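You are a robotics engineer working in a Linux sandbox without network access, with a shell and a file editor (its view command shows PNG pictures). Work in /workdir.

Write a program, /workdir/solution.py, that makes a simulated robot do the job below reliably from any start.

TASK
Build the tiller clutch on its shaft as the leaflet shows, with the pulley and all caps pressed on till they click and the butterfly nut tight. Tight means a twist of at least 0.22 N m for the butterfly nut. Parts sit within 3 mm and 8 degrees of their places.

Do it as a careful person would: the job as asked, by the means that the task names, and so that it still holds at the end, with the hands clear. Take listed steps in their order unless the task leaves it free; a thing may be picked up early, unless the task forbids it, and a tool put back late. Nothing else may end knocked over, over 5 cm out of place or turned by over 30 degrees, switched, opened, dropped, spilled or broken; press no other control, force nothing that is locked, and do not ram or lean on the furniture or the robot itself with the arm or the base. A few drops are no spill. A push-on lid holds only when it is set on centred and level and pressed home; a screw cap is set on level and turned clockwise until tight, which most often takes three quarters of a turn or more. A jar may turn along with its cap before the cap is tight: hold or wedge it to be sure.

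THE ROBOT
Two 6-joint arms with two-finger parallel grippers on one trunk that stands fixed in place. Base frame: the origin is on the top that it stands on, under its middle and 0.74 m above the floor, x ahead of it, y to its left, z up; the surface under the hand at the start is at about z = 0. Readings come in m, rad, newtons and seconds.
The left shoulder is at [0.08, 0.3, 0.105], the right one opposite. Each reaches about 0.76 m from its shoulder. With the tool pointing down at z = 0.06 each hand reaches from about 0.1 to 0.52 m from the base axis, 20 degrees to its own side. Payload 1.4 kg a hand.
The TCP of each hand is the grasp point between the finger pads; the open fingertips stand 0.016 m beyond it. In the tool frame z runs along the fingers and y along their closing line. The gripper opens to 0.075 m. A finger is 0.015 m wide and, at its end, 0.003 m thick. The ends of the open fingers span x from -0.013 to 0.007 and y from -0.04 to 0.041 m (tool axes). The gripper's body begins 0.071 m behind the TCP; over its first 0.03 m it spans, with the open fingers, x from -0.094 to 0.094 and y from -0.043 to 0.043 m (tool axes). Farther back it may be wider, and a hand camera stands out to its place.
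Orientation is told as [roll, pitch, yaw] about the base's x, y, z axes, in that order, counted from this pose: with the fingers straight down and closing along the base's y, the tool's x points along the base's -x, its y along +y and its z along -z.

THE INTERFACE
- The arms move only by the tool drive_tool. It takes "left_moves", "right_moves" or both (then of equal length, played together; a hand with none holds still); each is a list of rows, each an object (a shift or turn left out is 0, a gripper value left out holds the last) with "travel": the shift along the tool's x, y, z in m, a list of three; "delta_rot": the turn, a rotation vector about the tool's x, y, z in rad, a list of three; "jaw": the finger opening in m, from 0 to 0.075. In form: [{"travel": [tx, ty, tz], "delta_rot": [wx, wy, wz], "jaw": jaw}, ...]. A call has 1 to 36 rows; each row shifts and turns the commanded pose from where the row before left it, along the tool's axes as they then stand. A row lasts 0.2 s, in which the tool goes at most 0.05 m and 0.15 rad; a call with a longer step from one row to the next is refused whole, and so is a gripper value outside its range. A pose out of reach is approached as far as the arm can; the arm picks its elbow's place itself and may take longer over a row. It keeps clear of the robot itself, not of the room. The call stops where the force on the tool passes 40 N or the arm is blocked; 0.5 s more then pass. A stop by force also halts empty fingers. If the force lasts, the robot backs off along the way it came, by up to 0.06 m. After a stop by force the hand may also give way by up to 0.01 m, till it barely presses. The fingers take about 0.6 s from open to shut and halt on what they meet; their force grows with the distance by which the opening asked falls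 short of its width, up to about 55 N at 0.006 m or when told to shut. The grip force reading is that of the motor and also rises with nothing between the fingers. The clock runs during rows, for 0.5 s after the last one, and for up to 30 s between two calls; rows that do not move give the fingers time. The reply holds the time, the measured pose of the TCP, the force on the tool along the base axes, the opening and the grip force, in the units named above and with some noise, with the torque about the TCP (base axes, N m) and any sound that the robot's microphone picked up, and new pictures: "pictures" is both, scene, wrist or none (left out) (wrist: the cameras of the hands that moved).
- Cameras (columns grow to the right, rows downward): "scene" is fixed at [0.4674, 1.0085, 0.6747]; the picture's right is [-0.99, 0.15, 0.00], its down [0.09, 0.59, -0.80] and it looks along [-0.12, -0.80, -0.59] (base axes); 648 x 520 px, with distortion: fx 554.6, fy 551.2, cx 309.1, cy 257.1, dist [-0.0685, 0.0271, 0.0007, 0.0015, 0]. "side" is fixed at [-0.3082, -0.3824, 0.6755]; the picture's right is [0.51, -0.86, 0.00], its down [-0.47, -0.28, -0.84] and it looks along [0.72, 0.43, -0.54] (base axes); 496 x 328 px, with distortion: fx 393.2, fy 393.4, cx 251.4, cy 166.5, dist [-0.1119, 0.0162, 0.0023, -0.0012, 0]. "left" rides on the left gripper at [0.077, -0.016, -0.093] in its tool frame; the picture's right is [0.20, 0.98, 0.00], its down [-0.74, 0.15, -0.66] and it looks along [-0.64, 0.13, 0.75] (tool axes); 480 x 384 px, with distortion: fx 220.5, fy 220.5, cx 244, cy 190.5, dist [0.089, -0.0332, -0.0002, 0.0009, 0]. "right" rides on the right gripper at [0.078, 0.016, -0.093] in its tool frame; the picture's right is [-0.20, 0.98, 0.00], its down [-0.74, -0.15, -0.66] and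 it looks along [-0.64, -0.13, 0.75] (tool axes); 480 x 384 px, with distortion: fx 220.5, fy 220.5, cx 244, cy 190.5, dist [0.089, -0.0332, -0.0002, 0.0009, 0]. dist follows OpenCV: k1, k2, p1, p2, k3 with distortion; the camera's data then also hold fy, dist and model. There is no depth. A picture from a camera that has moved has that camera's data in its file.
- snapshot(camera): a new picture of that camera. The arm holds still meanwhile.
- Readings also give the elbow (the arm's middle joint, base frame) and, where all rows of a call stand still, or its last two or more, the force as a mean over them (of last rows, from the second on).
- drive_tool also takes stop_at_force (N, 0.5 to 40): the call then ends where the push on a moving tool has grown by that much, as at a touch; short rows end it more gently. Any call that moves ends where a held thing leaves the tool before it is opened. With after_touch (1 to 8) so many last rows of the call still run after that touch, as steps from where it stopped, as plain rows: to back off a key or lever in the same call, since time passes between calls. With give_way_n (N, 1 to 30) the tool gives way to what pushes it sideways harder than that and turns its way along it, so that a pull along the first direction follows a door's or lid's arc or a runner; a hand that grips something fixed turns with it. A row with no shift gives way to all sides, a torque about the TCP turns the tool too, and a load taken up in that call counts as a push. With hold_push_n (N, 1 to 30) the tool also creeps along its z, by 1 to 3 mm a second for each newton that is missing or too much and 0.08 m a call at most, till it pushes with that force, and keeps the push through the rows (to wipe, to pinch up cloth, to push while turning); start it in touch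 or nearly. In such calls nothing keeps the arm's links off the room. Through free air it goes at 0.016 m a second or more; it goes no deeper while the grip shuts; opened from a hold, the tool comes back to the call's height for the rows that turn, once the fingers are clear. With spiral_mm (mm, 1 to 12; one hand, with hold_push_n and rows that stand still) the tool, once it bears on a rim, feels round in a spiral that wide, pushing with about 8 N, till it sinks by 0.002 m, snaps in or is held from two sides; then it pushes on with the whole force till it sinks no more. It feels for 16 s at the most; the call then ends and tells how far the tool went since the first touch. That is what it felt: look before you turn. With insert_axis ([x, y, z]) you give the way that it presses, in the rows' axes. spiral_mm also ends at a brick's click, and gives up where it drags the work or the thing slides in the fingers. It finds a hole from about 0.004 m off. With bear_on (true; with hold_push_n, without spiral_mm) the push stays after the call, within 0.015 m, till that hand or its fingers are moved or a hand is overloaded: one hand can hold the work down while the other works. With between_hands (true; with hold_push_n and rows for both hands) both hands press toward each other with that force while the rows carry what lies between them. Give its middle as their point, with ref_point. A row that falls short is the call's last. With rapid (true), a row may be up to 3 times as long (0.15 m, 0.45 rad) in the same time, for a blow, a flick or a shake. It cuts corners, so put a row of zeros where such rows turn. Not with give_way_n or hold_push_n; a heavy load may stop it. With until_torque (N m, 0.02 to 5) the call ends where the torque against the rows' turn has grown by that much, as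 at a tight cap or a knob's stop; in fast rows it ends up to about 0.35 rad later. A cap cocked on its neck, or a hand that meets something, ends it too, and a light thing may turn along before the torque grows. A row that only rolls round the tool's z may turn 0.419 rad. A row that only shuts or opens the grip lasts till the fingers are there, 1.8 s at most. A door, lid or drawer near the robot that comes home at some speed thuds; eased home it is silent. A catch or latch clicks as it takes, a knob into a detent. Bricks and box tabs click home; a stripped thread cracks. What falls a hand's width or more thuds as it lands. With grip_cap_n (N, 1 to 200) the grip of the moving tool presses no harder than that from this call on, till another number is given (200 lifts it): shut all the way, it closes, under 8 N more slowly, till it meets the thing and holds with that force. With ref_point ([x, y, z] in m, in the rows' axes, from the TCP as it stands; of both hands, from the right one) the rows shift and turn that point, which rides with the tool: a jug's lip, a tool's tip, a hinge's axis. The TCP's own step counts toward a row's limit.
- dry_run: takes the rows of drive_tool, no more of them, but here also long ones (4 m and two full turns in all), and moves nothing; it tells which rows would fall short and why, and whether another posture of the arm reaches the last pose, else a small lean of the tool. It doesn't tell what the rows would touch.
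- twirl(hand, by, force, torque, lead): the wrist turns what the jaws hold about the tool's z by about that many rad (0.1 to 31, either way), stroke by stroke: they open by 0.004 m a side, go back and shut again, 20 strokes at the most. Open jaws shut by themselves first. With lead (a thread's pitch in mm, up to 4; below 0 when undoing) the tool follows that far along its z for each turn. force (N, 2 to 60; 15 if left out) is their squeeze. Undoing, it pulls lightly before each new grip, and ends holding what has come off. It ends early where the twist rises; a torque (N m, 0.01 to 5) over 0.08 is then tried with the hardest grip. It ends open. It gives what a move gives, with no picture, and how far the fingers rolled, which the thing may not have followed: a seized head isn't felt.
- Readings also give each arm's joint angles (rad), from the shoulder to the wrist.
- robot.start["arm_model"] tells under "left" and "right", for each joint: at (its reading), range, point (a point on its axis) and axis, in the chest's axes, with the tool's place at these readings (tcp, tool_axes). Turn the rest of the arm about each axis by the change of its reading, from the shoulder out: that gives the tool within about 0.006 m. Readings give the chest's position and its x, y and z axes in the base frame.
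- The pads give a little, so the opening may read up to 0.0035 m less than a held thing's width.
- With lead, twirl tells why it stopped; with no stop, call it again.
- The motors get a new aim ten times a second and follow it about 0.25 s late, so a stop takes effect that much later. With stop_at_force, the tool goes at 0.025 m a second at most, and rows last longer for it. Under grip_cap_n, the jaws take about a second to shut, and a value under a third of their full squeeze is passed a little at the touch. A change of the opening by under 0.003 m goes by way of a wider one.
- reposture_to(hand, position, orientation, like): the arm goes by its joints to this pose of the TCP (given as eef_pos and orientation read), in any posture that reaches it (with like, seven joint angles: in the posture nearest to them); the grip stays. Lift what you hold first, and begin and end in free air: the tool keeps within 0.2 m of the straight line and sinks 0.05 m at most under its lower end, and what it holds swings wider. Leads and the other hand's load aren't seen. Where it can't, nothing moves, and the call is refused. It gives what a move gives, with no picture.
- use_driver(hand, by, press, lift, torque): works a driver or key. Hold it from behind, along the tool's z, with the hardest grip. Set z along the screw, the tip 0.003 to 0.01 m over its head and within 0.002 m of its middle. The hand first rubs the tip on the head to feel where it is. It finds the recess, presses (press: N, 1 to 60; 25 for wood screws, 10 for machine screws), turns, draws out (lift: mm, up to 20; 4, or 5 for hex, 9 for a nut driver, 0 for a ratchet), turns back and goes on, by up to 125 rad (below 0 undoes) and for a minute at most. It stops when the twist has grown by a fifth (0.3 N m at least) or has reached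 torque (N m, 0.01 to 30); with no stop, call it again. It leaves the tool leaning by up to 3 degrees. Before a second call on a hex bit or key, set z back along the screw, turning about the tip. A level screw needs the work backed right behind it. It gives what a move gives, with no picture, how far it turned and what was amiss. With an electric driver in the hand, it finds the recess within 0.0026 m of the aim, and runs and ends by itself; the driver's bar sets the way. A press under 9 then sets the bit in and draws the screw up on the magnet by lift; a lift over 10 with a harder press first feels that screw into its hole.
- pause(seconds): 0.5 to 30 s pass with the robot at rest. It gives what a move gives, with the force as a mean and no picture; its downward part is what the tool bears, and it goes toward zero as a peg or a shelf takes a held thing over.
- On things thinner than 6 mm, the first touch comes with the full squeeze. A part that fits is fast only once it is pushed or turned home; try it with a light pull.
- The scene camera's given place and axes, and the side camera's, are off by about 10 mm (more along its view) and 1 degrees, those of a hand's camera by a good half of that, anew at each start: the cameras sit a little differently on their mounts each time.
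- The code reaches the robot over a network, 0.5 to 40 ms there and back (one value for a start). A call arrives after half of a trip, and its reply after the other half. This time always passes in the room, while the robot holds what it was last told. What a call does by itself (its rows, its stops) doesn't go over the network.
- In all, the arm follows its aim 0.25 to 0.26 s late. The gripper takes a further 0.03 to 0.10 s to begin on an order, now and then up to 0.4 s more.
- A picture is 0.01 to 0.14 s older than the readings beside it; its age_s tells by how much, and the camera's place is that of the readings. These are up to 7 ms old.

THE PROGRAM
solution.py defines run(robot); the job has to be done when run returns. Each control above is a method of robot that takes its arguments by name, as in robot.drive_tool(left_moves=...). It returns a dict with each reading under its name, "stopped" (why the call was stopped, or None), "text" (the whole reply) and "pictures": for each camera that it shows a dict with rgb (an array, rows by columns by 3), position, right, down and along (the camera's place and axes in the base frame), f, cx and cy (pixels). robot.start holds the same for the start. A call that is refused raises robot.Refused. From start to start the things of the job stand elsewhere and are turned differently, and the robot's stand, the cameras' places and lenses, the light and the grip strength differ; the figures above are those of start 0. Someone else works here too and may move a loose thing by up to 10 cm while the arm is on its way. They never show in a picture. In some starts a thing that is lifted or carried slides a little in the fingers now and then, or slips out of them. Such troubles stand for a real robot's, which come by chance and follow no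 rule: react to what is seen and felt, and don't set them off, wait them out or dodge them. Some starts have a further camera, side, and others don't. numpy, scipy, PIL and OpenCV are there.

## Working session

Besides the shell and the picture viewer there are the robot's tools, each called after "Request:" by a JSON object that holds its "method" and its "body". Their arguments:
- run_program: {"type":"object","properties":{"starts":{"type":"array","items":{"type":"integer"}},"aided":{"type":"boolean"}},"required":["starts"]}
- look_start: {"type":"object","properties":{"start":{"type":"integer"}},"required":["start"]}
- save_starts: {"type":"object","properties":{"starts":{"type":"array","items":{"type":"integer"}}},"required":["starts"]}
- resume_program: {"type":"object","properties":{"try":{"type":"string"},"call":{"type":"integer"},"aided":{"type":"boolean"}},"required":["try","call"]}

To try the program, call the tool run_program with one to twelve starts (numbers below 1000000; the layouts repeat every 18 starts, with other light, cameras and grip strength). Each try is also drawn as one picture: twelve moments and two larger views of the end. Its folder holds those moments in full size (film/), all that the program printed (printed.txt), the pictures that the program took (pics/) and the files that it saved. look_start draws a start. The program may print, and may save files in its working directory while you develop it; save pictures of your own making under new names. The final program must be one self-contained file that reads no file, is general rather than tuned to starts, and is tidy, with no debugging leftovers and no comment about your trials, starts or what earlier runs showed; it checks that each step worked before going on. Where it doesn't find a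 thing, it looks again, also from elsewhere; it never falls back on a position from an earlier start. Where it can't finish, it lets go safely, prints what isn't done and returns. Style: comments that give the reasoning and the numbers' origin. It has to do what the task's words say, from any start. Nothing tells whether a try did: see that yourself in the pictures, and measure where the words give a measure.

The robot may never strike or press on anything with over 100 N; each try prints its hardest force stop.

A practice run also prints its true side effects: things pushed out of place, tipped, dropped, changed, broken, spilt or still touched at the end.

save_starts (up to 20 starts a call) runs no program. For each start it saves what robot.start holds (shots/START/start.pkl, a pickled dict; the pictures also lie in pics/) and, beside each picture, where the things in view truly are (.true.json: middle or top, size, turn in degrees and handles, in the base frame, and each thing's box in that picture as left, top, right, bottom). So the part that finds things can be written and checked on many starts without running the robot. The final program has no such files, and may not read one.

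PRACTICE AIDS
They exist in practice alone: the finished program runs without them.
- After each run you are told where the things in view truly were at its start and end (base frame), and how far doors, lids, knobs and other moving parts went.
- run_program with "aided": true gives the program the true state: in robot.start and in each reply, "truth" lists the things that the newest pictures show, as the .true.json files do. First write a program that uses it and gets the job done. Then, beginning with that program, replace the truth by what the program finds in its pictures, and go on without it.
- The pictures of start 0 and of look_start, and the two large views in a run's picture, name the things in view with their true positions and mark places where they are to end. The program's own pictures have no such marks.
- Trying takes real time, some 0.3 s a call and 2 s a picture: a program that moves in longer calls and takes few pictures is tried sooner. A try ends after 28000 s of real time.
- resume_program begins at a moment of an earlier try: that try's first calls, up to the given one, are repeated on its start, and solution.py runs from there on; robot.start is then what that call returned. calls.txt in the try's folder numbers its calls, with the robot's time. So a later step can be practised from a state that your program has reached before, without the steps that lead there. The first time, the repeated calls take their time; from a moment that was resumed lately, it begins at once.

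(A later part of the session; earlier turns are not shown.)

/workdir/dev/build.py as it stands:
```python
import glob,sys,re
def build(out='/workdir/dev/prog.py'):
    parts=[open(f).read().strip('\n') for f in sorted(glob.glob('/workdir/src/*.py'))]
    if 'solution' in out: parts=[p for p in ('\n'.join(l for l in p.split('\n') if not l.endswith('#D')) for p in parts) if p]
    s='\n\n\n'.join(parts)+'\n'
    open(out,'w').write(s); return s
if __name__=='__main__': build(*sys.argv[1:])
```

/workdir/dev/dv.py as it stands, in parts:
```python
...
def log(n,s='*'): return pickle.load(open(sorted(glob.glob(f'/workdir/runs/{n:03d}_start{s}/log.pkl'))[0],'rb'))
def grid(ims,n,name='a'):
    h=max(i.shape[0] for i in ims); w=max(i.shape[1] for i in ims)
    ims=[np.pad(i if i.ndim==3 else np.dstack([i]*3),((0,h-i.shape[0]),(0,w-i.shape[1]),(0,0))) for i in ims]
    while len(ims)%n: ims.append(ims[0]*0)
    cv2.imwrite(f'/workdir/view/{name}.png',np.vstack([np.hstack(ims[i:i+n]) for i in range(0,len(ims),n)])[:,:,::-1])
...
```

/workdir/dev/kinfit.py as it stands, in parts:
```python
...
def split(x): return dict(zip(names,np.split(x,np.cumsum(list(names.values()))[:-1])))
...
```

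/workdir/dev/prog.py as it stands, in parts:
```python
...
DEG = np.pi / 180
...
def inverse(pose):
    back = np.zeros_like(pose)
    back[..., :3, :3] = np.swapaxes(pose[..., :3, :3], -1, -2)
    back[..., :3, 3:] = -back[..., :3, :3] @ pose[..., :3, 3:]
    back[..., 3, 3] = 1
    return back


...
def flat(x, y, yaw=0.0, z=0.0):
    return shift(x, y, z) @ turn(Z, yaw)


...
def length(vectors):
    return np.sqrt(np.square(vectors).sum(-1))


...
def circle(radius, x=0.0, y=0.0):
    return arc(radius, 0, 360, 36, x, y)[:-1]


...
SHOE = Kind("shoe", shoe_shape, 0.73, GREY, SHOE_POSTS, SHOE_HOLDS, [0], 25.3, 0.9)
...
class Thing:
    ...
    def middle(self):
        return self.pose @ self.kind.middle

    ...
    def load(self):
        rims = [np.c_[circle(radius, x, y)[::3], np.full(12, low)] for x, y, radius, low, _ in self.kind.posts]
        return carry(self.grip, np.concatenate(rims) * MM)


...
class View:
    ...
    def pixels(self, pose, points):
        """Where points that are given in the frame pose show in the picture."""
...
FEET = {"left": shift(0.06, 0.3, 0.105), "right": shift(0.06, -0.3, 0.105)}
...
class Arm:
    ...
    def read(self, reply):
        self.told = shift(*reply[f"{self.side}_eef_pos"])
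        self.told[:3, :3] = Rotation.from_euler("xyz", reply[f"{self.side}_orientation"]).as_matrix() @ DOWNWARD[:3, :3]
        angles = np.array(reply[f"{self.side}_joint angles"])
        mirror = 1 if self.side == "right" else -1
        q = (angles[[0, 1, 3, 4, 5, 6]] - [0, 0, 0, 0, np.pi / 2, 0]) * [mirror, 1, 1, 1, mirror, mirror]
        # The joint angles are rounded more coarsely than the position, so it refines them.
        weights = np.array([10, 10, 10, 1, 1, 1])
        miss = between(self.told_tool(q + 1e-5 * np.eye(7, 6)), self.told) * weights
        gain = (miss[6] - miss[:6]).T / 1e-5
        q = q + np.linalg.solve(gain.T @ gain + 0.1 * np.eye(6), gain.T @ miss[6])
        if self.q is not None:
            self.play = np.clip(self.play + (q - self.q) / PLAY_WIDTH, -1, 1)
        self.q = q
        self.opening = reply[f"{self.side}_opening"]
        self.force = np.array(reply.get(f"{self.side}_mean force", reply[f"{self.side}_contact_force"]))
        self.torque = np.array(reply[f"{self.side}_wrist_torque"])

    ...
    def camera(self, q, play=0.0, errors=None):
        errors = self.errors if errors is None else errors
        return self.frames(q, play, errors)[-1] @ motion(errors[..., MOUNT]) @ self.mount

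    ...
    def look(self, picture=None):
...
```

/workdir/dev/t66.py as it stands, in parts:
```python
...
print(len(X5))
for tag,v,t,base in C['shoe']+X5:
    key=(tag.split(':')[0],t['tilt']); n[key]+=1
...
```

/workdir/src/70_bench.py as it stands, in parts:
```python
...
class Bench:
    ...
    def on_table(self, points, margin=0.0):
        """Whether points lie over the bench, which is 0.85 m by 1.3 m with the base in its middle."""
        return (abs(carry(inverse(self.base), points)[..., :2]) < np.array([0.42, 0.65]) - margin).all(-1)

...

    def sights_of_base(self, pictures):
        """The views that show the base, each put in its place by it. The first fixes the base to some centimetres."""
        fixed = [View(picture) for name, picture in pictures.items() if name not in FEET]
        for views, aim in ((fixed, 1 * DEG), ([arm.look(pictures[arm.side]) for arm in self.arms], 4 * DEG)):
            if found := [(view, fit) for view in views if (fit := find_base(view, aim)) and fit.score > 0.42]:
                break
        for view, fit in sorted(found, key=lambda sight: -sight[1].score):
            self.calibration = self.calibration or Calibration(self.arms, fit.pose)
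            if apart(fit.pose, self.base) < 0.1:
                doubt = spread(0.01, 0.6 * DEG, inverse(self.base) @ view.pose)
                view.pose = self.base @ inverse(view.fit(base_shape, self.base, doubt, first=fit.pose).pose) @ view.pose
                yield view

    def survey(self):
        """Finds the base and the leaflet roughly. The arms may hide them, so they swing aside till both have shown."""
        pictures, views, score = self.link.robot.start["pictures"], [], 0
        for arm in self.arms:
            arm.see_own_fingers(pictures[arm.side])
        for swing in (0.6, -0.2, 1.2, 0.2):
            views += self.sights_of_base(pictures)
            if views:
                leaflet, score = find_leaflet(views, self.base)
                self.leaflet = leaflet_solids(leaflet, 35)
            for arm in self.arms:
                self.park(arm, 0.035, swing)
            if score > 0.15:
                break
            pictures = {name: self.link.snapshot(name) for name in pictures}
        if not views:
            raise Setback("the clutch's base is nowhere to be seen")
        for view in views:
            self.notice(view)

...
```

Request:
{"method": "run_program", "body": {"starts": [181,199,217,195,213,191,192,178], "aided": true}}

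```text
start 181: the program ran to its end; ended at 5334 s after 1084 calls; force stops 0; side effects: none; picture: runs/067_start181/film.png
truly, at the start (base frame, m): clutch shoe middle [0.375, 0.142, 0.007], turned -49.0 degrees; clutch shoe middle [0.138, -0.01, 0.007], turned 151.0 degrees; clutch shoe middle [0.089, -0.118, 0.007], turned 13.0 degrees; thrust washer middle [0.147, 0.075, 0.023], turned 0.0 degrees; bearing sleeve middle [0.742, 0.019, 0.014], turned 156.0 degrees; clutch drum middle [0.572, -0.158, 0.025], turned 153.0 degrees; top washer middle [0.203, 0.076, 0.023], turned 0.0 degrees; pin cap middle [0.521, 0.125, 0.005], turned -118.0 degrees; pin cap middle [0.079, 0.1, 0.005], turned -161.0 degrees; pin cap middle [0.226, 0.02, 0.005], turned -106.0 degrees; belt pulley middle [0.455, -0.099, 0.009], turned 109.0 degrees; butterfly nut middle [0.333, -0.113, 0.011], turned -77.0 degrees; thread cap middle [0.635, 0.156, 0.007], turned 98.0 degrees; clutch leaflet middle [0.386, 0.332, 0.133], turned -6.0 degrees; washer peg board middle [0.175, 0.076, 0.014], turned 0.0 degrees
truly, at the end (base frame, m): clutch shoe middle [0.417, -0.019, 0.052], turned -53.0 degrees; clutch shoe middle [0.054, 0.024, 0.007], turned 148.0 degrees; clutch shoe middle [0.371, 0.002, 0.052], turned -175.0 degrees; thrust washer middle [0.147, 0.075, 0.023], turned 0.0 degrees; bearing sleeve middle [0.742, 0.019, 0.014], turned 156.0 degrees; clutch drum middle [0.572, -0.158, 0.025], turned 153.0 degrees; top washer middle [0.203, 0.076, 0.023], turned 0.0 degrees; pin cap middle [0.521, 0.125, 0.005], turned -118.0 degrees; pin cap middle [0.079, 0.1, 0.005], turned -161.0 degrees; pin cap middle [0.226, 0.02, 0.005], turned -106.0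 degrees; belt pulley middle [0.455, -0.099, 0.009], turned 109.0 degrees; butterfly nut middle [0.333, -0.113, 0.011], turned -77.0 degrees; thread cap middle [0.635, 0.156, 0.007], turned 98.0 degrees; clutch leaflet middle [0.386, 0.332, 0.133], turned -6.0 degrees; washer peg board middle [0.175, 0.076, 0.014], turned 0.0 degrees
86 shoe is no longer there.
220 Looking again, as no hand gets at the shoe where it seems to lie.
240 Looking again, as no hand gets at the shoe where it seems to lie.
263 shoe doesn't show where it was.
264 Recovering by other means, as the left arm can't reach there.
286 Looking again, as no hand gets at the shoe where it seems to lie.
308 Looking again, as no hand gets at the shoe where it seems to lie.
327 shoe doesn't show where it was.
352 Looking again, as no hand gets at the shoe where it seems to lie.
408 shoe lies differently than it seemed.
414 shoe doesn't show where it was.
438 Looking again, as no hand gets at the shoe where it seems to lie.
523 Looking again, as no hand gets at the shoe where it seems to lie.
647 shoe doesn't show where it was.
669 Looking again, as no hand gets at the shoe where it seems to lie.
693 shoe doesn't show where it was.
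773 fingers didn't get the shoe.
800 Looking again, as no hand gets at the shoe where it seems to lie.
827 Looking again, as no hand gets at the shoe where it seems to lie.
910 shoe doesn't show where it was.
957 shoe lies differently than it seemed.
963 shoe lies differently than it seemed.
964 Recovering by other means, as the left arm can't reach there.
974 shoe has slipped.
1029 fingers didn't get the shoe.
1061 fingers didn't get the shoe.
1084 Looking again, as no hand gets at the shoe where it seems to lie.
1084 GAVE UP the shoe didn't go on in 24 attempts

start 199: the program ran to its end; ended at 969 s after 527 calls; force stops 0; side effects: none; picture: runs/067_start199/film.png
truly, at the start (base frame, m): clutch shoe middle [0.375, 0.142, 0.007], turned -49.0 degrees; clutch shoe middle [0.138, -0.01, 0.007], turned 151.0 degrees; clutch shoe middle [0.089, -0.118, 0.007], turned 13.0 degrees; thrust washer middle [0.147, 0.075, 0.023], turned 0.0 degrees; bearing sleeve middle [0.742, 0.019, 0.014], turned 156.0 degrees; clutch drum middle [0.572, -0.158, 0.025], turned 153.0 degrees; top washer middle [0.203, 0.076, 0.023], turned 0.0 degrees; pin cap middle [0.521, 0.125, 0.005], turned -118.0 degrees; pin cap middle [0.079, 0.1, 0.005], turned -161.0 degrees; pin cap middle [0.226, 0.02, 0.005], turned -106.0 degrees; belt pulley middle [0.455, -0.099, 0.009], turned 109.0 degrees; butterfly nut middle [0.333, -0.113, 0.011], turned -77.0 degrees; thread cap middle [0.635, 0.156, 0.007], turned 98.0 degrees; clutch leaflet middle [0.386, 0.331, 0.133], turned -6.0 degrees; washer peg board middle [0.175, 0.076, 0.014], turned 0.0 degrees
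truly, at the end (base frame, m): clutch shoe middle [0.417, -0.019, 0.052], turned -53.0 degrees; clutch shoe middle [0.37, 0.002, 0.052], turned -176.0 degrees; clutch shoe middle [0.412, 0.032, 0.052], turned 65.0 degrees; thrust washer middle [0.4, 0.005, 0.067], turned -52.0 degrees; bearing sleeve middle [0.4, 0.005, 0.083], turned 166.0 degrees; clutch drum middle [0.4, 0.006, 0.071], turned 173.0 degrees; top washer middle [0.4, 0.005, 0.098], turned -43.0 degrees; pin cap middle [0.4, -0.028, 0.063], turned 169.0 degrees; belt pulley middle [0.4, 0.006, 0.081], turned 62.0 degrees; butterfly nut middle [0.4, 0.005, 0.11], turned -154.0 degrees; thread cap middle [0.635, 0.156, 0.007], turned 98.0 degrees; washer peg board middle [0.174, 0.075, 0.014], turned 0.0 degrees; clutch leaflet middle [0.386, 0.331, 0.133], turned -6.0 degrees
249 bearing sleeve lies differently than it seemed.
PROBE grip 16>16 closing -0:-0.04; 1:0.33 3:0.32 5:0.36 7:0.60 8:0.51 ; top 0.60, friction 0.01

start 217: the program ran to its end; ended at 942 s after 489 calls; force stops 0; side effects: none; picture: runs/067_start217/film.png
truly, at the start (base frame, m): clutch shoe middle [0.375, 0.142, 0.007], turned -49.0 degrees; clutch shoe middle [0.138, -0.01, 0.007], turned 151.0 degrees; clutch shoe middle [0.089, -0.118, 0.007], turned 13.0 degrees; thrust washer middle [0.147, 0.075, 0.023], turned 0.0 degrees; bearing sleeve middle [0.742, 0.019, 0.014], turned 156.0 degrees; clutch drum middle [0.572, -0.158, 0.025], turned 153.0 degrees; top washer middle [0.203, 0.076, 0.023], turned 0.0 degrees; pin cap middle [0.521, 0.125, 0.005], turned -118.0 degrees; pin cap middle [0.079, 0.1, 0.005], turned -161.0 degrees; pin cap middle [0.226, 0.02, 0.005], turned -106.0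 degrees; belt pulley middle [0.455, -0.099, 0.009], turned 109.0 degrees; butterfly nut middle [0.333, -0.113, 0.011], turned -77.0 degrees; thread cap middle [0.635, 0.156, 0.007], turned 98.0 degrees; clutch leaflet middle [0.386, 0.332, 0.133], turned -6.0 degrees; washer peg board middle [0.175, 0.076, 0.014], turned 0.0 degrees
truly, at the end (base frame, m): clutch shoe middle [0.417, -0.019, 0.052], turned -54.0 degrees; clutch shoe middle [0.412, 0.031, 0.052], turned 65.0 degrees; clutch shoe middle [0.371, 0.002, 0.052], turned -175.0 degrees; thrust washer middle [0.4, 0.005, 0.067], turned -61.0 degrees; bearing sleeve middle [0.4, 0.005, 0.083], turned 169.0 degrees; clutch drum middle [0.4, 0.005, 0.071], turned 165.0 degrees; top washer middle [0.4, 0.004, 0.098], turned -43.0 degrees; pin cap middle [0.429, 0.022, 0.063], turned 142.0 degrees; pin cap middle [0.371, 0.022, 0.063], turned -76.0 degrees; belt pulley middle [0.4, 0.005, 0.081], turned 70.0 degrees; butterfly nut middle [0.4, 0.005, 0.11], turned 119.0 degrees; thread cap middle [0.635, 0.156, 0.007], turned 98.0 degrees; washer peg board middle [0.174, 0.075, 0.014], turned 0.0 degrees; clutch leaflet middle [0.386, 0.332, 0.133], turned -6.0 degrees
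219 left arm didn't get through (it fell short).
PROBE grip 16>16 closing -0:0.00; 1:0.24 2:0.27 3:0.27 5:0.31 6:0.30 9:0.33 ; top 0.33, friction 0.02

start 195: the program ran to its end; ended at 1024 s after 524 calls; force stops 0; side effects: none; picture: runs/067_start195/film.png
truly, at the start (base frame, m): clutch shoe middle [0.377, -0.121, 0.007], turned 27.0 degrees; clutch shoe middle [0.217, -0.094, 0.007], turned -74.0 degrees; clutch shoe middle [0.221, 0.025, 0.007], turned -114.0 degrees; thrust washer middle [0.292, 0.144, 0.023], turned 4.0 degrees; bearing sleeve middle [0.291, 0.05, 0.014], turned -96.0 degrees; clutch drum middle [0.613, 0.109, 0.025], turned -36.0 degrees; top washer middle [0.348, 0.148, 0.023], turned 4.0 degrees; pin cap middle [0.442, 0.122, 0.005], turned -109.0 degrees; pin cap middle [0.133, -0.027, 0.005], turned 155.0 degrees; pin cap middle [0.512, 0.162, 0.005], turned -69.0 degrees; belt pulley middle [0.697, -0.191, 0.009], turned 75.0 degrees; butterfly nut middle [0.451, -0.16, 0.011], turned 4.0 degrees; thread cap middle [0.78, -0.044, 0.007], turned -103.0 degrees; washer peg board middle [0.32, 0.146, 0.014], turned 4.0 degrees; clutch leaflet middle [0.544, 0.318, 0.133], turned 1.0 degrees
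truly, at the end (base frame, m): clutch shoe middle [0.462, 0.032, 0.052], turned 65.0 degrees; clutch shoe middle [0.467, -0.019, 0.052], turned -55.0 degrees; clutch shoe middle [0.421, 0.002, 0.052], turned -175.0 degrees; thrust washer middle [0.45, 0.005, 0.067], turned -42.0 degrees; bearing sleeve middle [0.45, 0.005, 0.083], turned -110.0 degrees; clutch drum middle [0.45, 0.004, 0.071], turned -49.0 degrees; top washer middle [0.449, 0.005, 0.098], turned -24.0 degrees; pin cap middle [0.45, -0.028, 0.063], turned -177.0 degrees; pin cap middle [0.421, 0.022, 0.063], turned -164.0 degrees; belt pulley middle [0.45, 0.004, 0.081], turned 136.0 degrees; butterfly nut middle [0.45, 0.005, 0.11], turned -121.0 degrees; thread cap middle [0.78, -0.044, 0.007], turned -103.0 degrees; washer peg board middle [0.319, 0.147, 0.014], turned 4.0 degrees; clutch leaflet middle [0.544, 0.318, 0.133], turned 1.0 degrees
PROBE grip 18>18 closing -0:0.73;  ; top 1.05, friction 0.03

start 213: the program ran to its end; ended at 984 s after 520 calls; force stops 0; side effects: none; picture: runs/067_start213/film.png
truly, at the start (base frame, m): clutch shoe middle [0.377, -0.121, 0.007], turned 27.0 degrees; clutch shoe middle [0.217, -0.094, 0.007], turned -74.0 degrees; clutch shoe middle [0.221, 0.025, 0.007], turned -114.0 degrees; thrust washer middle [0.292, 0.144, 0.023], turned 4.0 degrees; bearing sleeve middle [0.291, 0.05, 0.014], turned -96.0 degrees; clutch drum middle [0.613, 0.109, 0.025], turned -36.0 degrees; top washer middle [0.348, 0.148, 0.023], turned 4.0 degrees; pin cap middle [0.442, 0.122, 0.005], turned -109.0 degrees; pin cap middle [0.133, -0.027, 0.005], turned 155.0 degrees; pin cap middle [0.512, 0.162, 0.005], turned -69.0 degrees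; belt pulley middle [0.697, -0.191, 0.009], turned 75.0 degrees; butterfly nut middle [0.451, -0.16, 0.011], turned 4.0 degrees; thread cap middle [0.78, -0.044, 0.007], turned -103.0 degrees; washer peg board middle [0.32, 0.146, 0.014], turned 4.0 degrees; clutch leaflet middle [0.544, 0.318, 0.133], turned 1.0 degrees
truly, at the end (base frame, m): clutch shoe middle [0.462, 0.032, 0.052], turned 65.0 degrees; clutch shoe middle [0.468, -0.019, 0.052], turned -55.0 degrees; clutch shoe middle [0.421, 0.002, 0.052], turned -174.0 degrees; thrust washer middle [0.45, 0.005, 0.067], turned 6.0 degrees; bearing sleeve middle [0.45, 0.005, 0.083], turned -85.0 degrees; clutch drum middle [0.451, 0.005, 0.071], turned -46.0 degrees; top washer middle [0.45, 0.005, 0.098], turned 14.0 degrees; pin cap middle [0.45, -0.028, 0.063], turned -176.0 degrees; pin cap middle [0.421, 0.022, 0.063], turned -158.0 degrees; belt pulley middle [0.451, 0.005, 0.081], turned 143.0 degrees; butterfly nut middle [0.45, 0.005, 0.11], turned -32.0 degrees; thread cap middle [0.78, -0.044, 0.007], turned -103.0 degrees; washer peg board middle [0.32, 0.146, 0.014], turned 4.0 degrees; clutch leaflet middle [0.544, 0.318, 0.133], turned 1.0 degrees
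80 shoe is no longer there.
PROBE grip 16>17 closing -0:-0.10; 1:0.83 4:0.82 7:0.89 10:0.99 ; top 0.99, friction 0.01

start 191: the program ran to its end; ended at 843 s after 455 calls; force stops 0; side effects: none; picture: runs/067_start191/film.png
truly, at the start (base frame, m): clutch shoe middle [0.196, 0.214, 0.007], turned -21.0 degrees; clutch shoe middle [0.432, 0.045, 0.007], turned 177.0 degrees; clutch shoe middle [0.232, 0.436, 0.007], turned -96.0 degrees; thrust washer middle [0.398, 0.227, 0.023], turned -104.0 degrees; bearing sleeve middle [0.422, -0.181, 0.014], turned 136.0 degrees; clutch drum middle [0.309, -0.168, 0.025], turned -88.0 degrees; top washer middle [0.385, 0.173, 0.023], turned -104.0 degrees; pin cap middle [0.251, 0.325, 0.005], turned 177.0 degrees; pin cap middle [0.332, 0.314, 0.005], turned 143.0 degrees; pin cap middle [0.181, 0.136, 0.005], turned 150.0 degrees; belt pulley middle [0.424, -0.274, 0.009], turned -19.0 degrees; butterfly nut middle [0.211, -0.202, 0.011], turned 60.0 degrees; thread cap middle [0.219, -0.065, 0.007], turned 87.0 degrees; washer peg board middle [0.391, 0.2, 0.014], turned -104.0 degrees; clutch leaflet middle [0.594, 0.173, 0.133], turned -94.0 degrees
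truly, at the end (base frame, m): clutch shoe middle [0.282, 0.033, 0.052], turned -145.0 degrees; clutch shoe middle [0.332, 0.038, 0.052], turned -25.0 degrees; clutch shoe middle [0.302, 0.08, 0.052], turned 95.0 degrees; thrust washer middle [0.305, 0.05, 0.067], turned -156.0 degrees; bearing sleeve middle [0.305, 0.05, 0.083], turned 158.0 degrees; clutch drum middle [0.305, 0.05, 0.071], turned -76.0 degrees; top washer middle [0.304, 0.05, 0.098], turned -139.0 degrees; belt pulley middle [0.305, 0.05, 0.081], turned 34.0 degrees; butterfly nut middle [0.305, 0.05, 0.11], turned -83.0 degrees; thread cap middle [0.219, -0.065, 0.007], turned 87.0 degrees; washer peg board middle [0.391, 0.2, 0.014], turned -105.0 degrees; clutch leaflet middle [0.594, 0.173, 0.133], turned -94.0 degrees
99 shoe has slid in the fingers.
PROBE grip 38>38 closing -0:0.13; 1:0.25 3:0.29 5:0.27 8:0.29 ; top 0.29, friction 0.03

start 192: the program ran to its end; ended at 987 s after 531 calls; force stops 0; side effects: none; picture: runs/067_start192/film.png
truly, at the start (base frame, m): clutch shoe middle [0.428, -0.103, 0.007], turned 24.0 degrees; clutch shoe middle [0.274, -0.03, 0.007], turned -119.0 degrees; clutch shoe middle [0.078, 0.09, 0.007], turned 76.0 degrees; thrust washer middle [0.234, 0.184, 0.023], turned 12.0 degrees; bearing sleeve middle [0.475, 0.139, 0.014], turned -176.0 degrees; clutch drum middle [0.567, 0.158, 0.025], turned 107.0 degrees; top washer middle [0.289, 0.196, 0.023], turned 12.0 degrees; pin cap middle [0.462, 0.198, 0.005], turned -16.0 degrees; pin cap middle [0.341, -0.057, 0.005], turned 52.0 degrees; pin cap middle [0.016, -0.078, 0.005], turned -130.0 degrees; belt pulley middle [0.683, 0.231, 0.009], turned -111.0 degrees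; butterfly nut middle [0.497, -0.067, 0.011], turned 121.0 degrees; thread cap middle [0.741, 0.003, 0.007], turned -30.0 degrees; clutch leaflet middle [0.378, 0.375, 0.133], turned -2.0 degrees; washer peg board middle [0.262, 0.19, 0.014], turned 12.0 degrees
truly, at the end (base frame, m): clutch shoe middle [0.412, 0.082, 0.052], turned 64.0 degrees; clutch shoe middle [0.418, 0.031, 0.052], turned -55.0 degrees; clutch shoe middle [0.371, 0.052, 0.052], turned -174.0 degrees; thrust washer middle [0.4, 0.055, 0.067], turned -81.0 degrees; bearing sleeve middle [0.4, 0.055, 0.083], turned -131.0 degrees; clutch drum middle [0.4, 0.055, 0.071], turned 87.0 degrees; top washer middle [0.4, 0.054, 0.098], turned -26.0 degrees; pin cap middle [0.371, 0.071, 0.063], turned -32.0 degrees; belt pulley middle [0.4, 0.055, 0.081], turned -141.0 degrees; butterfly nut middle [0.4, 0.055, 0.11], turned -82.0 degrees; thread cap middle [0.741, 0.003, 0.007], turned -30.0 degrees; washer peg board middle [0.261, 0.19, 0.014], turned 12.0 degrees; clutch leaflet middle [0.378, 0.375, 0.133], turned -2.0 degrees
474 Trying again, as drive_tool was refused: the rows must be a list of 1 to 36 entries.
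PROBE grip 25>26 closing -0:0.55;  ; top 1.14, friction 0.03

start 178: the program ran to its end; ended at 824 s after 448 calls; force stops 0; side effects: none; picture: runs/067_start178/film.png
truly, at the start (base frame, m): clutch shoe middle [0.23, 0.133, 0.007], turned 92.0 degrees; clutch shoe middle [0.129, 0.145, 0.007], turned -39.0 degrees; clutch shoe middle [0.129, 0.026, 0.007], turned -97.0 degrees; thrust washer middle [0.275, 0.002, 0.023], turned -47.0 degrees; bearing sleeve middle [0.41, -0.047, 0.014], turned 39.0 degrees; clutch drum middle [0.62, -0.389, 0.025], turned -59.0 degrees; top washer middle [0.313, -0.039, 0.023], turned -47.0 degrees; pin cap middle [0.215, -0.25, 0.005], turned -99.0 degrees; pin cap middle [0.14, -0.18, 0.005], turned 54.0 degrees; pin cap middle [0.385, 0.089, 0.005], turned 50.0 degrees; belt pulley middle [0.555, -0.134, 0.009], turned -179.0 degrees; butterfly nut middle [0.532, -0.324, 0.011], turned -16.0 degrees; thread cap middle [0.455, -0.281, 0.007], turned -130.0 degrees; washer peg board middle [0.294, -0.018, 0.014], turned -47.0 degrees; clutch leaflet middle [0.571, 0.094, 0.133], turned -43.0 degrees
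truly, at the end (base frame, m): clutch shoe middle [0.42, -0.162, 0.052], turned 19.0 degrees; clutch shoe middle [0.37, -0.155, 0.052], turned 140.0 degrees; clutch shoe middle [0.388, -0.202, 0.052], turned -98.0 degrees; thrust washer middle [0.392, -0.174, 0.067], turned -68.0 degrees; bearing sleeve middle [0.392, -0.173, 0.083], turned 17.0 degrees; clutch drum middle [0.392, -0.173, 0.071], turned -46.0 degrees; top washer middle [0.393, -0.174, 0.098], turned -112.0 degrees; pin cap middle [0.424, -0.182, 0.063], turned -63.0 degrees; pin cap middle [0.369, -0.197, 0.063], turned 45.0 degrees; belt pulley middle [0.392, -0.173, 0.081], turned -155.0 degrees; butterfly nut middle [0.392, -0.173, 0.11], turned -126.0 degrees; thread cap middle [0.455, -0.281, 0.007], turned -130.0 degrees; washer peg board middle [0.293, -0.019, 0.014], turned -47.0 degrees; clutch leaflet middle [0.571, 0.094, 0.133], turned -43.0 degrees
299 butterfly nut lies differently than it seemed.
PROBE grip 17>17 closing -0:-0.10; 1:0.32 2:0.34 3:0.35 4:0.39 5:0.41 7:0.61 10:0.63 ; top 0.63, friction 0.02
```

```bash
cd /workdir; (cd dev; python3 build.py /workdir/solution.py); for r in runs/067_start*; do echo -n "${r: -3}: "; grep -a " stroke .*\(\] 0\.[45]\|in row\)" $r/trace.txt | awk '{printf "%s/%s %s %s %s%s %s | ", $4,$3,$5,$6,($7=="in"?"r":""),($7=="in"?$9:"-"),$(NF-1)}'; echo; done
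```

```text
178: [1.]/21 0.15 23.0 r15 y35 | [1.]/21 0.15 21.2 r4 y-72 | [0.5]/21 0.55 16.9 r18 y-112 | [8.5]/21 0.55 16.9 r3 y-115 | 
181: 
191: [1.]/21 0.15 23.4 r15 y-22 | [1.]/21 0.15 23.1 r20 y-152 | [1.]/21 0.15 17.1 r10 y-14 | [5.5]/21 0.55 16.8 r27 y-71 | [18.5]/21 0.55 16.8 r3 y-75 | 
192: [1.]/22 0.15 17.2 r10 y2 | [5.5]/22 0.55 16.4 r23 y-52 | [15.5]/22 0.55 17.2 - y-82 | [0.5]/22 0.55 26.5 r3 y-82 | [1.]/19 0.15 17.2 r7 y-82 | [2.5]/19 0.55 16.8 r9 y-82 | [6.5]/19 0.55 16.8 r3 y-82 | 
195: [1.]/19 0.15 29.2 r10 y26 | [1.]/19 0.15 35.2 r17 y-22 | [5.5]/19 0.55 16.4 - y-89 | [0.5]/19 0.55 34.2 r5 y-102 | [2.5]/19 0.55 24.0 r5 y-121 | [0.5]/19 0.5 19.2 r3 y-121 | [1.5]/19 0.5 19.0 r3 y-121 | 
199: [1.]/20 0.15 3.5 r5 y82 | [4.5]/20 0.55 16.8 - y-25 | [0.5]/20 0.55 16.5 - y-180 | [0.5]/20 0.5 16.2 - y-3 | [0.5]/20 0.5 16.5 r28 y-145 | [13.5]/20 0.5 16.5 r3 y-146 | 
213: [1.]/19 0.15 27.9 r4 y57 | [1.]/19 0.15 37.5 r13 y14 | [2.5]/19 0.55 16.7 r20 y-20 | [11.5]/19 0.55 16.7 r3 y-22 | 
217: [1.]/20 0.15 16.8 r17 y-162 | [0.5]/20 0.55 38.6 r20 y133 | [9.5]/20 0.55 38.6 r3 y128 | 
```

```bash
cd /workdir; for r in runs/067_start*; do echo -n "${r: -3} $(stat -c %y $r/film.png | cut -c12-19) $(stat -c %y $r/trace.txt | cut -c12-19) pics $(ls $r/pics | grep -c png); "; done; echo; awk '$1>=80 && $1<=445' runs/067_start181/trace.txt | grep -a "plan\|confirm\|! [TL]" | cut -c1-125 | head -40; awk '$1>=760' runs/067_start181/trace.txt | grep -a "plan\|closed\|swe" | cut -c1-110 | head -24; python3 - <<'EOF'
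import re
L=open('/workdir/runs/067_start181/calls.txt').read().split('\n'); print(L[300][:100])
EOF
grep -n "def find" -A32 src/70_bench.py; cat src/86_far.py | sed -n 1,48p
```

```text
178 00:00:00 19:59:28 pics 68; 181 00:00:00 21:40:54 pics 290; 191 00:00:00 19:59:38 pics 66; 192 00:00:00 20:02:00 pics 71; 195 00:00:00 20:02:08 pics 68; 199 00:00:00 20:01:50 pics 76; 213 00:00:00 20:02:13 pics 69; 217 00:00:00 20:01:21 pics 69; 
 81 plan shoe right  3.7 0.3 [ 0.16 -0.02] 
  86 confirm [ 23.3 -10.3   0.    0.    0.    6.1] 0.07 T[54 24  7] y148 t0
86 ! Trying again, as the shoe is no longer there.
 87 plan shoe left  4.6 0.5 [ 0.06 -0.12] 
  92 confirm [-4.4 -1.6  0.   0.   0.  -0.2] 0.79 T[  89 -118    7] y13 t0
 220 plan shoe right F0 inf 1.4 [0.52 0.  ] 
220 ! Looking again, as no hand gets at the shoe where it seems to lie.
 240 plan shoe right F0 inf 1.5 [0.57 0.21] 
240 ! Looking again, as no hand gets at the shoe where it seems to lie.
 258 plan shoe left F0 6.8 0.7 [ 0.37 -0.06] 
  263 confirm [ 15.2 -17.7   3.4  -8.7  11.8  12.8] 0.29 T[417 -19  52] y-53 t0
263 ! Trying again, as the shoe doesn't show where it was.
 286 plan shoe right F0 inf 1.4 [0.62 0.26] 
286 ! Looking again, as no hand gets at the shoe where it seems to lie.
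 308 plan shoe right F0 inf 1.5 [0.57 0.21] 
308 ! Looking again, as no hand gets at the shoe where it seems to lie.
 323 plan shoe right F0 5.7 0.7 [ 0.36 -0.06] 
  327 confirm [-0.7 20.5  4.1  2.5  5.5 -0.8] 0.26 T[417 -19  52] y-53 t0
327 ! Trying again, as the shoe doesn't show where it was.
 352 plan shoe right F0 inf 1.2 [0.58 0.23] 
352 ! Looking again, as no hand gets at the shoe where it seems to lie.
 404 plan shoe right F0 15.4 0.6 [ 0.39 -0.06] 
  408 confirm [ 5.9 22.4  1.9  3.3  9.5 -0.7] 0.88 T[417 -19  52] y-53 t0
408 ! Trying again, as the shoe lies differently than it seemed.
 409 plan shoe left F0 6.8 0.8 [ 0.37 -0.06] 
  414 confirm [-3.5  8.3  0.7 -1.4 -9.8  4.8] 0.24 T[417 -19  52] y-53 t0
414 ! Trying again, as the shoe doesn't show where it was.
 438 plan shoe right F0 inf 1.3 [0.62 0.26] 
438 ! Looking again, as no hand gets at the shoe where it seems to lie.
 761 plan shoe right F0 18.5 0.5 [ 0.39 -0.06] 
  770 closed [-4.  -3.8 -2.8] 0.0 T[417 -19  52] y-53 t0
 800 plan shoe right F0 inf 1.2 [0.54 0.23] 
 827 plan shoe right F0 inf 1.5 [0.59 0.24] 
 905 plan shoe right F0 11.6 0.4 [0.22 0.1 ] 
 953 plan shoe right F0 20.4 0.3 [ 0.38 -0.06] 
 958 plan shoe left F0 20.9 0.8 [ 0.39 -0.06] 
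 964 plan shoe right F0 22.4 0.6 [ 0.38 -0.06] 
  973 closed [ 1.1 -3.5 -0.3] 0.0037 T[417 -19  52] y-53 t0
 1013 plan shoe left F0 19.0 0.9 [ 0.37 -0.06] 
  1026 closed [0.6 0.2 1.2] 0.0 T[371   2  52] y-175 t0
 1049 plan shoe left F0 8.7 0.4 [0.19 0.1 ] 
  1058 closed [ 0.6 -0.3  1.5] 0.0 T[54 24  7] y148 t0
 1084 plan shoe right F0 inf 1.5 [0.59 0.24] 
301 1276.2 s drive_tool
311:    def find(self, kind):
312-        """Makes sure that a loose part of a kind is known; if need be it allows for a fall, then for a poorer sight."""
313-        self.search({kind: 1}, 8)
314-        for self.sure in (SURE, 0.85 * SURE):
315-            if not self.loose(kind):
316-                self.dropped = kind
317-                self.looks = np.minimum(self.looks, 1)
318-                self.search({kind: 1}, 20)
319-        self.sure = SURE
320-        if not self.loose(kind):
321-            raise Setback(f"no {kind.name} is to be seen")
322-
323-    def base_in(self, view):
324-        """The base as this picture shows it, which takes out what the arm's model errs by here."""
325-        posts = [post for thing in self.things for post in posts_in(self.base, thing.pose, thing.kind.posts)]
326-        fit = view.fit(partial(base_shape, posts=posts), self.base, 4 * self.calibration.doubt_in(view), (3, 2, 2))
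327-        note("base", view, partial(base_shape, posts=posts), self.base, fit)  #D
328-        return fit.pose if fit.score > 0.4 else self.base
# --------------------------------------------------------------------------------------------
# Parts that lie too far out to be gripped. Laid low on its side, the hand reaches 8 cm farther,
# and the straight front edge of its lower finger sweeps such a part along an arc: inward if
# there is reach to spare for that, else over toward the other arm.
# --------------------------------------------------------------------------------------------

# Up to this far from an arm's foot any part can be gripped.
EASY_REACH = 0.6
# How far along its arc the finger is; it comes down a little short of the part.
SWEEP = np.linspace(-0.012, 0.14, 10)
# With this opening the upper finger passes over the part and the gripper's body clears the table.
SWEEP_OPENING = 0.04


def choose_sweep(bench, thing, failures):
    """The best sweep, as a plan with the tool's poses along it in the frame of the part where it lies."""
    radius = max(np.hypot(x - thing.kind.middle[X, 3] / MM, y) + size for x, y, size, _, _ in thing.kind.posts) * MM
    side, inward, pitch, overlap, arc_radius = combinations(
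        (-1, 1), np.array([-5, 0, 5, 12, 20, 30, 45]) * DEG, np.array([66, 71, 75]) * DEG, (8 * MM, 14 * MM), (0.75, 0.25)
    )
    # The tool in a frame that lies on the table under the part, with x along the hand.
    tools = hand_at(0, pitch) @ turn(Z, side * np.pi / 2)
    corners = carry(tools[:, None, None], finger_corners(SWEEP_OPENING))
    tip, lowest = corners[:, :, 0].min((1, 2)), corners[..., Z].min((1, 2, 3))
    tools = shift(overlap - tip[:, X], -side * (radius + FINGER_FRONT * MM), -lowest) @ tools
    # Pushed near the fingertip, a part may slip off it; pushed high up, it may topple.
    risk = 0.03 / overlap + 3 * (tip[:, Z] - lowest + overlap * np.cos(pitch)) / radius
    solids, plans = bench.solids([thing], close=True), []
    for arm in bench.workers:
        out = (thing.middle - FEET[arm.side])[:, 3]
        centre = flat(*thing.middle[:2, 3], np.arctan2(out[Y], out[X]) + side * inward) @ shift(-arc_radius)
        places = centre @ turn(Z, np.outer(SWEEP, side / arc_radius)) @ shift(arc_radius)
        room = np.min([distance_to(solid, places[2:, :, :3, 3].reshape(-1, 3) + [0, 0, 4 * MM]) for solid in solids], 0)
        left = np.min([apart(places[-1], FEET[worker.side]) for worker in bench.workers], 0) - EASY_REACH
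        cost = strain(arm, places[::3] @ tools, solids, SWEEP_OPENING, APPROACH).max(0) + risk + 100 * np.maximum(left, 0)
        cost += reluctance(bench, arm, failures, cost.shape) + 20 * (room.reshape(-1, len(cost)) < radius).sum(0)
        plans.append(Plan(cost.min(), thing, arm, None, inverse(thing.pose) @ (places @ tools)[:, cost.argmin()]))
    return min(plans, key=lambda plan: plan.strain)


class Sweep(Errand):
    def carry_out(self):
        arm, thing = self.arm, self.thing
        tools = thing.pose @ self.grasp
        self.hover_over(tools[0], SWEEP_OPENING)
        # At full stretch the arm's model errs by some 4 mm in height.
        view = arm.look()
        seen = refit(view, self.kind, thing.pose, 0.03, 4 * MM)
```

```bash
cd /workdir; for r in runs/05[0348]_start*; do tail -1 $r/calls.txt | awk '{printf "%d\n",$2}' | sed "s/$/:${r: -3}/"; done | sort -n | tail -12 | tr '\n' ' '; echo; awk '$1>=86 && $1<=220' runs/067_start181/trace.txt | grep -a search | awk '{printf "%s %s %s %s; ",$1,$4,$5,$6}' | sed "s/\['shoe'\]//g"; echo; grep -n "def notice" -A62 src/70_bench.py; cd dev; cat > t93.py <<'EOF'
from dv import *
L=log(67,181); b=pickle.load(open('/workdir/runs/067_start181/ck81.pkl','rb'))
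print(open('dv.py').read()[:1500])
print([ (t.kind.name,t.middle[:2,3].round(3)) for t in b.things])
EOF
timeout 60 python3 t93.py
```

```text
1061:123 1068:145 1113:116 1128:120 1143:127 1162:159 1178:144 1215:141 1232:152 1431:133 1463:130 1814:134 
113 [0.38 0.13] ; 116 [ 0.11 -0.12]; 120 [0.62 0.15] ; 124 [0.24 0.01] ; 127 [0.64 0.35] ; 130 [0.75 0.02] ; 133 [0.1 0.08] ; 136 [ 0.49 -0.02]; 140 [0.42 0.06] ; 144 [0.33 0.02] ; 147 [0.19 0.06] ; 150 [ 0.38 -0.04]; 154 [ 0.34 -0.12]; 157 [ 0.59 -0.17]; 160 [0.52 0.11] ; 164 [0.48 0.06] ; 167 [ 0.14 -0.37]; 171 [0.34 0.03] ; 174 [ 0.45 -0.1; 177 [0.19 0.06] ; 181 [0.56 0.21] ; 184 [ 0.43 -0.05]; 188 [0.35 0.23] ; 192 [ 0.59 -0.38]; 196 [ 0.53 -0.2; 199 [0.63 0.15] ; 203 [0.41 0.06] ; 206 [0.75 0.02] ; 210 [0.44 0.05] ; 213 [ 0.43 -0.05]; 216 [0.35 0.03] ; 220 [0.44 0.05] ; 
185:    def notice(self, view):
186-        """Brings what is known of the loose parts up to date from a picture."""
187-        tint, eye = tints(view), view.pose[:3, 3]
188-        bare = bare_cells(view, tint)
189-        for thing in self.loose():
190-            if bare.flat[cells_from(thing.middle[:3, 3]).argmin()]:
191-                self.forget(thing)
192-        self.chance[bare] = np.minimum(self.chance[bare], 1) * 0.05
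193-        screens = self.solids(but=self.loose(), close=True) + TRUE_FEET
194-        kinds, explained = STANDING + fallen_kinds(self.dropped), []
195-        for outline, hue in patches(view, tint):
196-            centre = outline.mean(0)
197-            ray = np.linspace(eye, view.on_level(centre, 0.01)[0], 100)
198-            if (
199-                not self.on_table(ray)[-1]
200-                or min(distance_to(solid, ray).min() for solid in screens) < 0
201-                or any(cv2.pointPolygonTest(other, centre.tolist(), False) > 0 for other in explained)
202-            ):
203-                continue
204-            thing = recognise(view, outline, hue, kinds) if length(ray[-1] - eye) < SIGHT else None
205-            if thing and self.believes(thing):
206-                explained.append(outline)
207-                for found in [thing] + (washers_on(view, thing) if thing.kind is BOARD else []):
208-                    self.enter(found, length(ray[-1] - eye))
209-            elif all(distance_to(solid, ray).min() > 5 * MM for known in self.loose() for solid in known.solids()):
210-                self.chance[cells_from(ray[-1]) < 0.015] = CLUE
211-
212-    def comb_for_dropped(self, view):
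213-        """Seeks a dropped part on and against other things, where it doesn't show as a patch of its own."""
214-        tint, eye, solids = tints(view), view.pose[:3, 3], self.solids(close=True)
215-        steps = np.arange(-0.3, 0.3, 2.5 * MM)
216-        places = np.transpose(combinations(eye[X] + steps, eye[Y] + steps, [0.0]))
217-        for top, solid in sorted(((solid.pose[Z, 3] + solid.half[Z], solid) for solid in solids), key=lambda level: level[0]):
218-            if top < 0.1 and solid.half[X] + solid.rounding > 0.0105:
219-                places[distance_to(solid, places * [1, 1, 0] + [0, 0, top - MM]) < 0, Z] = top
220-        marked = not_table(tint) if self.dropped.hue == GREY else coloured(tint)
221-        marked = cv2.dilate(marked * view.clear, np.ones((15, 15)))
222-        pixels = view.pixels(shift(z=5 * MM), places.reshape(len(steps), -1, 3))
223-        places = places[(sample(marked, pixels).ravel() > 0) & (length(places - eye) < 0.33) & self.on_table(places)]
224-        matches = slumped_drums(view, self.base) if self.dropped is DRUM else []
225-        # The edges of what is known to be there must not count for it.
226-        view = copy(view)
227-        view.clear, shown = view.clear.copy(), self.base_in(view) @ inverse(self.base)
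228-        for shape, pose in [(base_shape, self.base)] + [(thing.kind.shape, thing.pose) for thing in self.things]:
229-            for pixel in view.pixels(shown @ pose, view.edges(shape, pose)[:, :3]):
230-                cv2.circle(view.clear, np.int32(np.round(pixel)).tolist(), 2, 0, -1)
231-        blank_out(view, self.leaflet[0])
232-        matches += [
233-            thing
234-            for kind in STANDING + FALLEN
235-            if kind.upright is self.dropped
236-            for thing in comb(view, kind, places)
237-            if min(distance_to(solid, np.linspace(eye, thing.middle[:3, 3], 100)).min() for solid in solids) > -MM
238-            if kind.hue != GREY or coloured_share(view, tint, thing) < 0.55
239-        ]
240-        matches.sort(key=lambda thing: -thing.merit)
241-        # The smaller parts don't stay leaning.
242-        found = best_of(matches + [leaning(view, thing) for thing in matches[:10] if thing.kind.holds[0].width > 0.025])
243-        if found and found.merit > self.sure:
244-            note("comb", view, found.kind.shape, found.pose, Fit(found.pose, 0, 0, found.merit, 0))  #D
245-            found.merit -= length(found.middle[:3, 3] - eye)
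246-            self.things.append(found)
247-
import sys; sys.path.insert(0,'/workdir/dev')
import build
if "solution" not in " ".join(f.filename for f in __import__("traceback").extract_stack()): build.build()
from prog import *
import prog, pickle, json, glob, time
np.set_printoptions(precision=2,suppress=True,linewidth=190)
K6=np.r_[[1000]*3,[1/DEG]*3]
def start(s): return pickle.load(open(f'/workdir/shots/{s}/start.pkl','rb'))
def truth(s):
    T={}
    for f in glob.glob(f'/workdir/shots/{s}/pics/*.true.json'):
        for t in json.load(open(f))['things']: T[t['name'],tuple(t['centre'])]=t
    return list(T.values())
def log(n,s='*'): return pickle.load(open(sorted(glob.glob(f'/workdir/runs/{n:03d}_start{s}/log.pkl'))[0],'rb'))
def grid(ims,n,name='a'):
    h=max(i.shape[0] for i in ims); w=max(i.shape[1] for i in ims)
    ims=[np.pad(i if i.ndim==3 else np.dstack([i]*3),((0,h-i.shape[0]),(0,w-i.shape[1]),(0,0))) for i in ims]
    while len(ims)%n: ims.append(ims[0]*0)
    cv2.imwrite(f'/workdir/view/{name}.png',np.vstack([np.hstack(ims[i:i+n]) for i in range(0,len(ims),n)])[:,:,::-1])
def crop(v,items,size=240,pad=1.25,text='',flip=True,box=None):
    U=[v.pixels(p,v.edges(s,p)[:,:3]) for s,p in items]
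    if not len(U[0]): return np.zeros((size,size,3),np.uint8)
    u=np.clip(U[0],0,v.rgb.shape[1::-1]) if box is None else box; c=(u.min(0)+u.max(0))/2; k=max(12,np.ptp(u,axis=0).max())*pad/size*(-1 if flip else 1)
    im=cv2.warpAffine(v.rgb,np.array([[k,0,c[0]-k*size/2],[0,k,c[1]-k*size/2]]),(size,size),flags=cv2.
[('pin cap', array([0.52, 0.13])), ('pin cap', array([0.22, 0.02])), ('peg board', array([0.17, 0.08])), ('pulley', array([ 0.45, -0.1 ])), ('drum', array([ 0.57, -0.16])), ('shoe', array([ 0.41, -0.02])), ('butterfly nut', array([ 0.33, -0.11])), ('thread cap', array([0.63, 0.16])), ('shoe', array([ 0.14, -0.01])), ('thrust washer', array([0.14, 0.08])), ('top washer', array([0.2 , 0.08])), ('pin cap', array([0.07, 0.1 ])), ('bearing sleeve', array([0.74, 0.02])), ('shoe', array([ 0.08, -0.12]))]
```

```bash
cd /workdir; grep -n "def on_table" -A8 src/70_bench.py; grep -n "def forget" -A14 src/70_bench.py; grep -n "def search" -A42 src/70_bench.py; grep -n "def believes" -A14 src/70_bench.py; grep -n "^CELLS\|^CLUE\|def cells_from" -A2 src/*.py | cut -c1-170;  grep -n "def patches" -A20 src/55_spotting.py; cd dev; cat > t93.py <<'EOF'
from dv import *
L=log(67,181); b=pickle.load(open('/workdir/runs/067_start181/ck81.pkl','rb'))
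P=flat(.054,.024,148*DEG,.007)@inverse(SHOE.middle); ims=[]
print('on table',b.on_table(P[None,:3,3]))
for r in L:
    if r.get('name')=='snapshot' and 86<=r['n']<=700:
        side=r['args']['camera']
        if side not in FEET: continue
        a=[x for x in b.arms if x.side==side][0]; a.read([x for x in L if x.get('n',0)<=r['n'] and side+'_eef_pos' in x][-1])
        u=(inverse(a.camera(a.q))@P@SHOE.middle)[:3,3]
        if u[2]>0 and abs(u[0]/u[2])<1.05 and abs(u[1]/u[2])<.85 and length(u)<.45 and len(ims)<6:
            v=a.look(r['pictures'][side]); px=v.pixels(P@SHOE.middle,np.zeros((1,3)))[0]; im=v.rgb.copy(); cv2.circle(im,np.int32(px).tolist(),30,(255,0,0),1); cv2.putText(im,str(r['n']),(5,20),0,.7,(255,0,0),2); ims.append(im)
print(len(ims)); grid(ims,3)
EOF
timeout 100 python3 t93.py
```

```text
45:    def on_table(self, points, margin=0.0):
46-        """Whether points lie over the bench, which is 0.85 m by 1.3 m with the base in its middle."""
47-        return (abs(carry(inverse(self.base), points)[..., :2]) < np.array([0.42, 0.65]) - margin).all(-1)
48-
49-    def free_seats(self, step):
50-        """All poses in the room that the next part of a step may end in."""
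51-        taken = [thing.middle for thing in self.things if thing.fitted and thing.kind == step.kind]
52-        seats = self.base @ step.seats
53-        seats = seats[[all(apart(seat, pose) > 0.01 for pose in taken) for seat in seats @ step.kind.middle]]
262:    def forget(self, thing, way=()):
263-        """A part isn't where it was; most likely it is near there, or near the way that it was carried."""
264-        self.things.remove(thing)
265-        distance = np.min([cells_from(pose[:3, 3]) for pose in [thing.middle, *way]], 0)
266-        self.chance += 0.02 + 3 * np.exp(-((distance / 0.12) ** 2))
267-        self.chance[cells_from(thing.middle[:3, 3]) < 0.015] = CLUE
268-        self.looks[:] = 0
269-
270-    def look_at(self, point, whim):
271-        """A look from close by and from 60 degrees up, where shapes show best, by the nearer arm if it can.
272-
273-        The greater whim is, the more the side that it looks from is left to chance.
274-        """
275-        for arm in sorted(self.workers, key=lambda arm: length(FEET[arm.side][:3, 3] - point) + whim * self.random.normal()):
276-            self.make_way_for(arm)
286:    def search(self, wanted, looks):
287-        """Looks where a part is likeliest to be, till there are as many loose ones as wanted."""
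288-        points = CELLS.reshape(-1, 3) + [0, 0, 5 * MM]
289-        reach = np.min([cells_from(FEET[arm.side][:3, 3]) for arm in self.workers], 0)
290-        within = (self.on_table(CELLS, 0.03) & (reach < 0.8)) * np.exp(-((cells_from(self.base[:3, 3]) / 0.35) ** 2))
291-        for _ in range(looks):
292-            if all(len(self.loose(kind)) >= count for kind, count in wanted.items()):
293-                return
294-            # Only a dropped part can be on or against the base and the other parts.
295-            taken = TRUE_FEET + (mast_solids(0) + self.leaflet if self.dropped in wanted else self.solids(close=True))
296-            free = np.min([distance_to(solid, points) for solid in taken], 0).reshape(within.shape)
297-            promise = self.chance * within * np.clip(0.2 + free / 0.035, 0, 1) ** 2 * 0.1**self.looks
298-            cell = cv2.GaussianBlur(promise, (0, 0), 5).argmax()
299-            whim = 0.07 * self.looks.flat[cell]
300-            self.looks[cells_from(points[cell]) < 0.06] += 1
301-            print("search", points[cell][:2].round(2), [k.name for k, c in wanted.items() if len(self.loose(k)) < c])  #D
302-            try:
303-                view = self.look_at(points[cell], whim)
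304-            except Setback as setback:
305-                print(f"Leaving out a look, as {setback}.")
306-                continue
307-            self.notice(view)
308-            if self.dropped in wanted and not self.loose(self.dropped):
309-                self.comb_for_dropped(view)
310-
311-    def find(self, kind):
312-        """Makes sure that a loose part of a kind is known; if need be it allows for a fall, then for a poorer sight."""
313-        self.search({kind: 1}, 8)
314-        for self.sure in (SURE, 0.85 * SURE):
315-            if not self.loose(kind):
316-                self.dropped = kind
317-                self.looks = np.minimum(self.looks, 1)
318-                self.search({kind: 1}, 20)
319-        self.sure = SURE
320-        if not self.loose(kind):
321-            raise Setback(f"no {kind.name} is to be seen")
322-
323-    def base_in(self, view):
324-        """The base as this picture shows it, which takes out what the arm's model errs by here."""
325-        posts = [post for thing in self.things for post in posts_in(self.base, thing.pose, thing.kind.posts)]
326-        fit = view.fit(partial(base_shape, posts=posts), self.base, 4 * self.calibration.doubt_in(view), (3, 2, 2))
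327-        note("base", view, partial(base_shape, posts=posts), self.base, fit)  #D
328-        return fit.pose if fit.score > 0.4 else self.base
182:    def believes(self, found):
183-        return found.merit > (SURE_IF_DISTINCT if found.kind in DISTINCT else self.sure)
184-
185-    def notice(self, view):
186-        """Brings what is known of the loose parts up to date from a picture."""
187-        tint, eye = tints(view), view.pose[:3, 3]
188-        bare = bare_cells(view, tint)
189-        for thing in self.loose():
190-            if bare.flat[cells_from(thing.middle[:3, 3]).argmin()]:
191-                self.forget(thing)
192-        self.chance[bare] = np.minimum(self.chance[bare], 1) * 0.05
193-        screens = self.solids(but=self.loose(), close=True) + TRUE_FEET
194-        kinds, explained = STANDING + fallen_kinds(self.dropped), []
195-        for outline, hue in patches(view, tint):
196-            centre = outline.mean(0)
src/55_spotting.py:5:CELLS = np.dstack(np.meshgrid(np.arange(-0.2, 0.9, CELL), np.arange(-0.95, 0.95, CELL), 0, indexing="ij"))
src/55_spotting.py-6-
src/55_spotting.py-7-
src/55_spotting.py:8:def cells_from(point):
src/55_spotting.py-9-    return length(CELLS[..., :2] - point[:2])
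src/55_spotting.py-10-
--
src/70_bench.py:9:CLUE = 30
src/70_bench.py-10-
src/70_bench.py-11-
29:def patches(view, tint):
30-    """The outline and hue of each patch that isn't table, and of each coloured patch among them."""
31-    for mask in (not_table(tint), coloured(tint)):
32-        mask = cv2.morphologyEx(mask * view.clear, cv2.MORPH_CLOSE, np.ones((3, 3)))
33-        count, labels, sizes, _ = cv2.connectedComponentsWithStats(mask)
34-        for label in range(1, count):
35-            if 15 < sizes[label, cv2.CC_STAT_AREA] < mask.size / 5:
36-                patch = labels == label
37-                _, warm, red = np.percentile(tint[patch], 70, axis=0)
38-                hue = RED if red > 0.55 and red > 0.6 * warm else YELLOW if warm > 0.65 else GREY
39-                yield cv2.convexHull(np.float32(np.argwhere(patch)[:, ::-1]))[:, 0], hue
40-
41-
42-def rests_of(kind):
43-    """The poses that a part may have on the table, but for its place."""
44-    return turn(Z, np.arange(0, 2 * np.pi / len(kind.alike), 15 * DEG))
45-
46-
47-def refit(view, kind, guess, reach, sag=1 * MM):
48-    """A resting part as the picture shows it, up to reach (m) from the guess. It is level if the guess is.
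49-
on table [ True]
6
```

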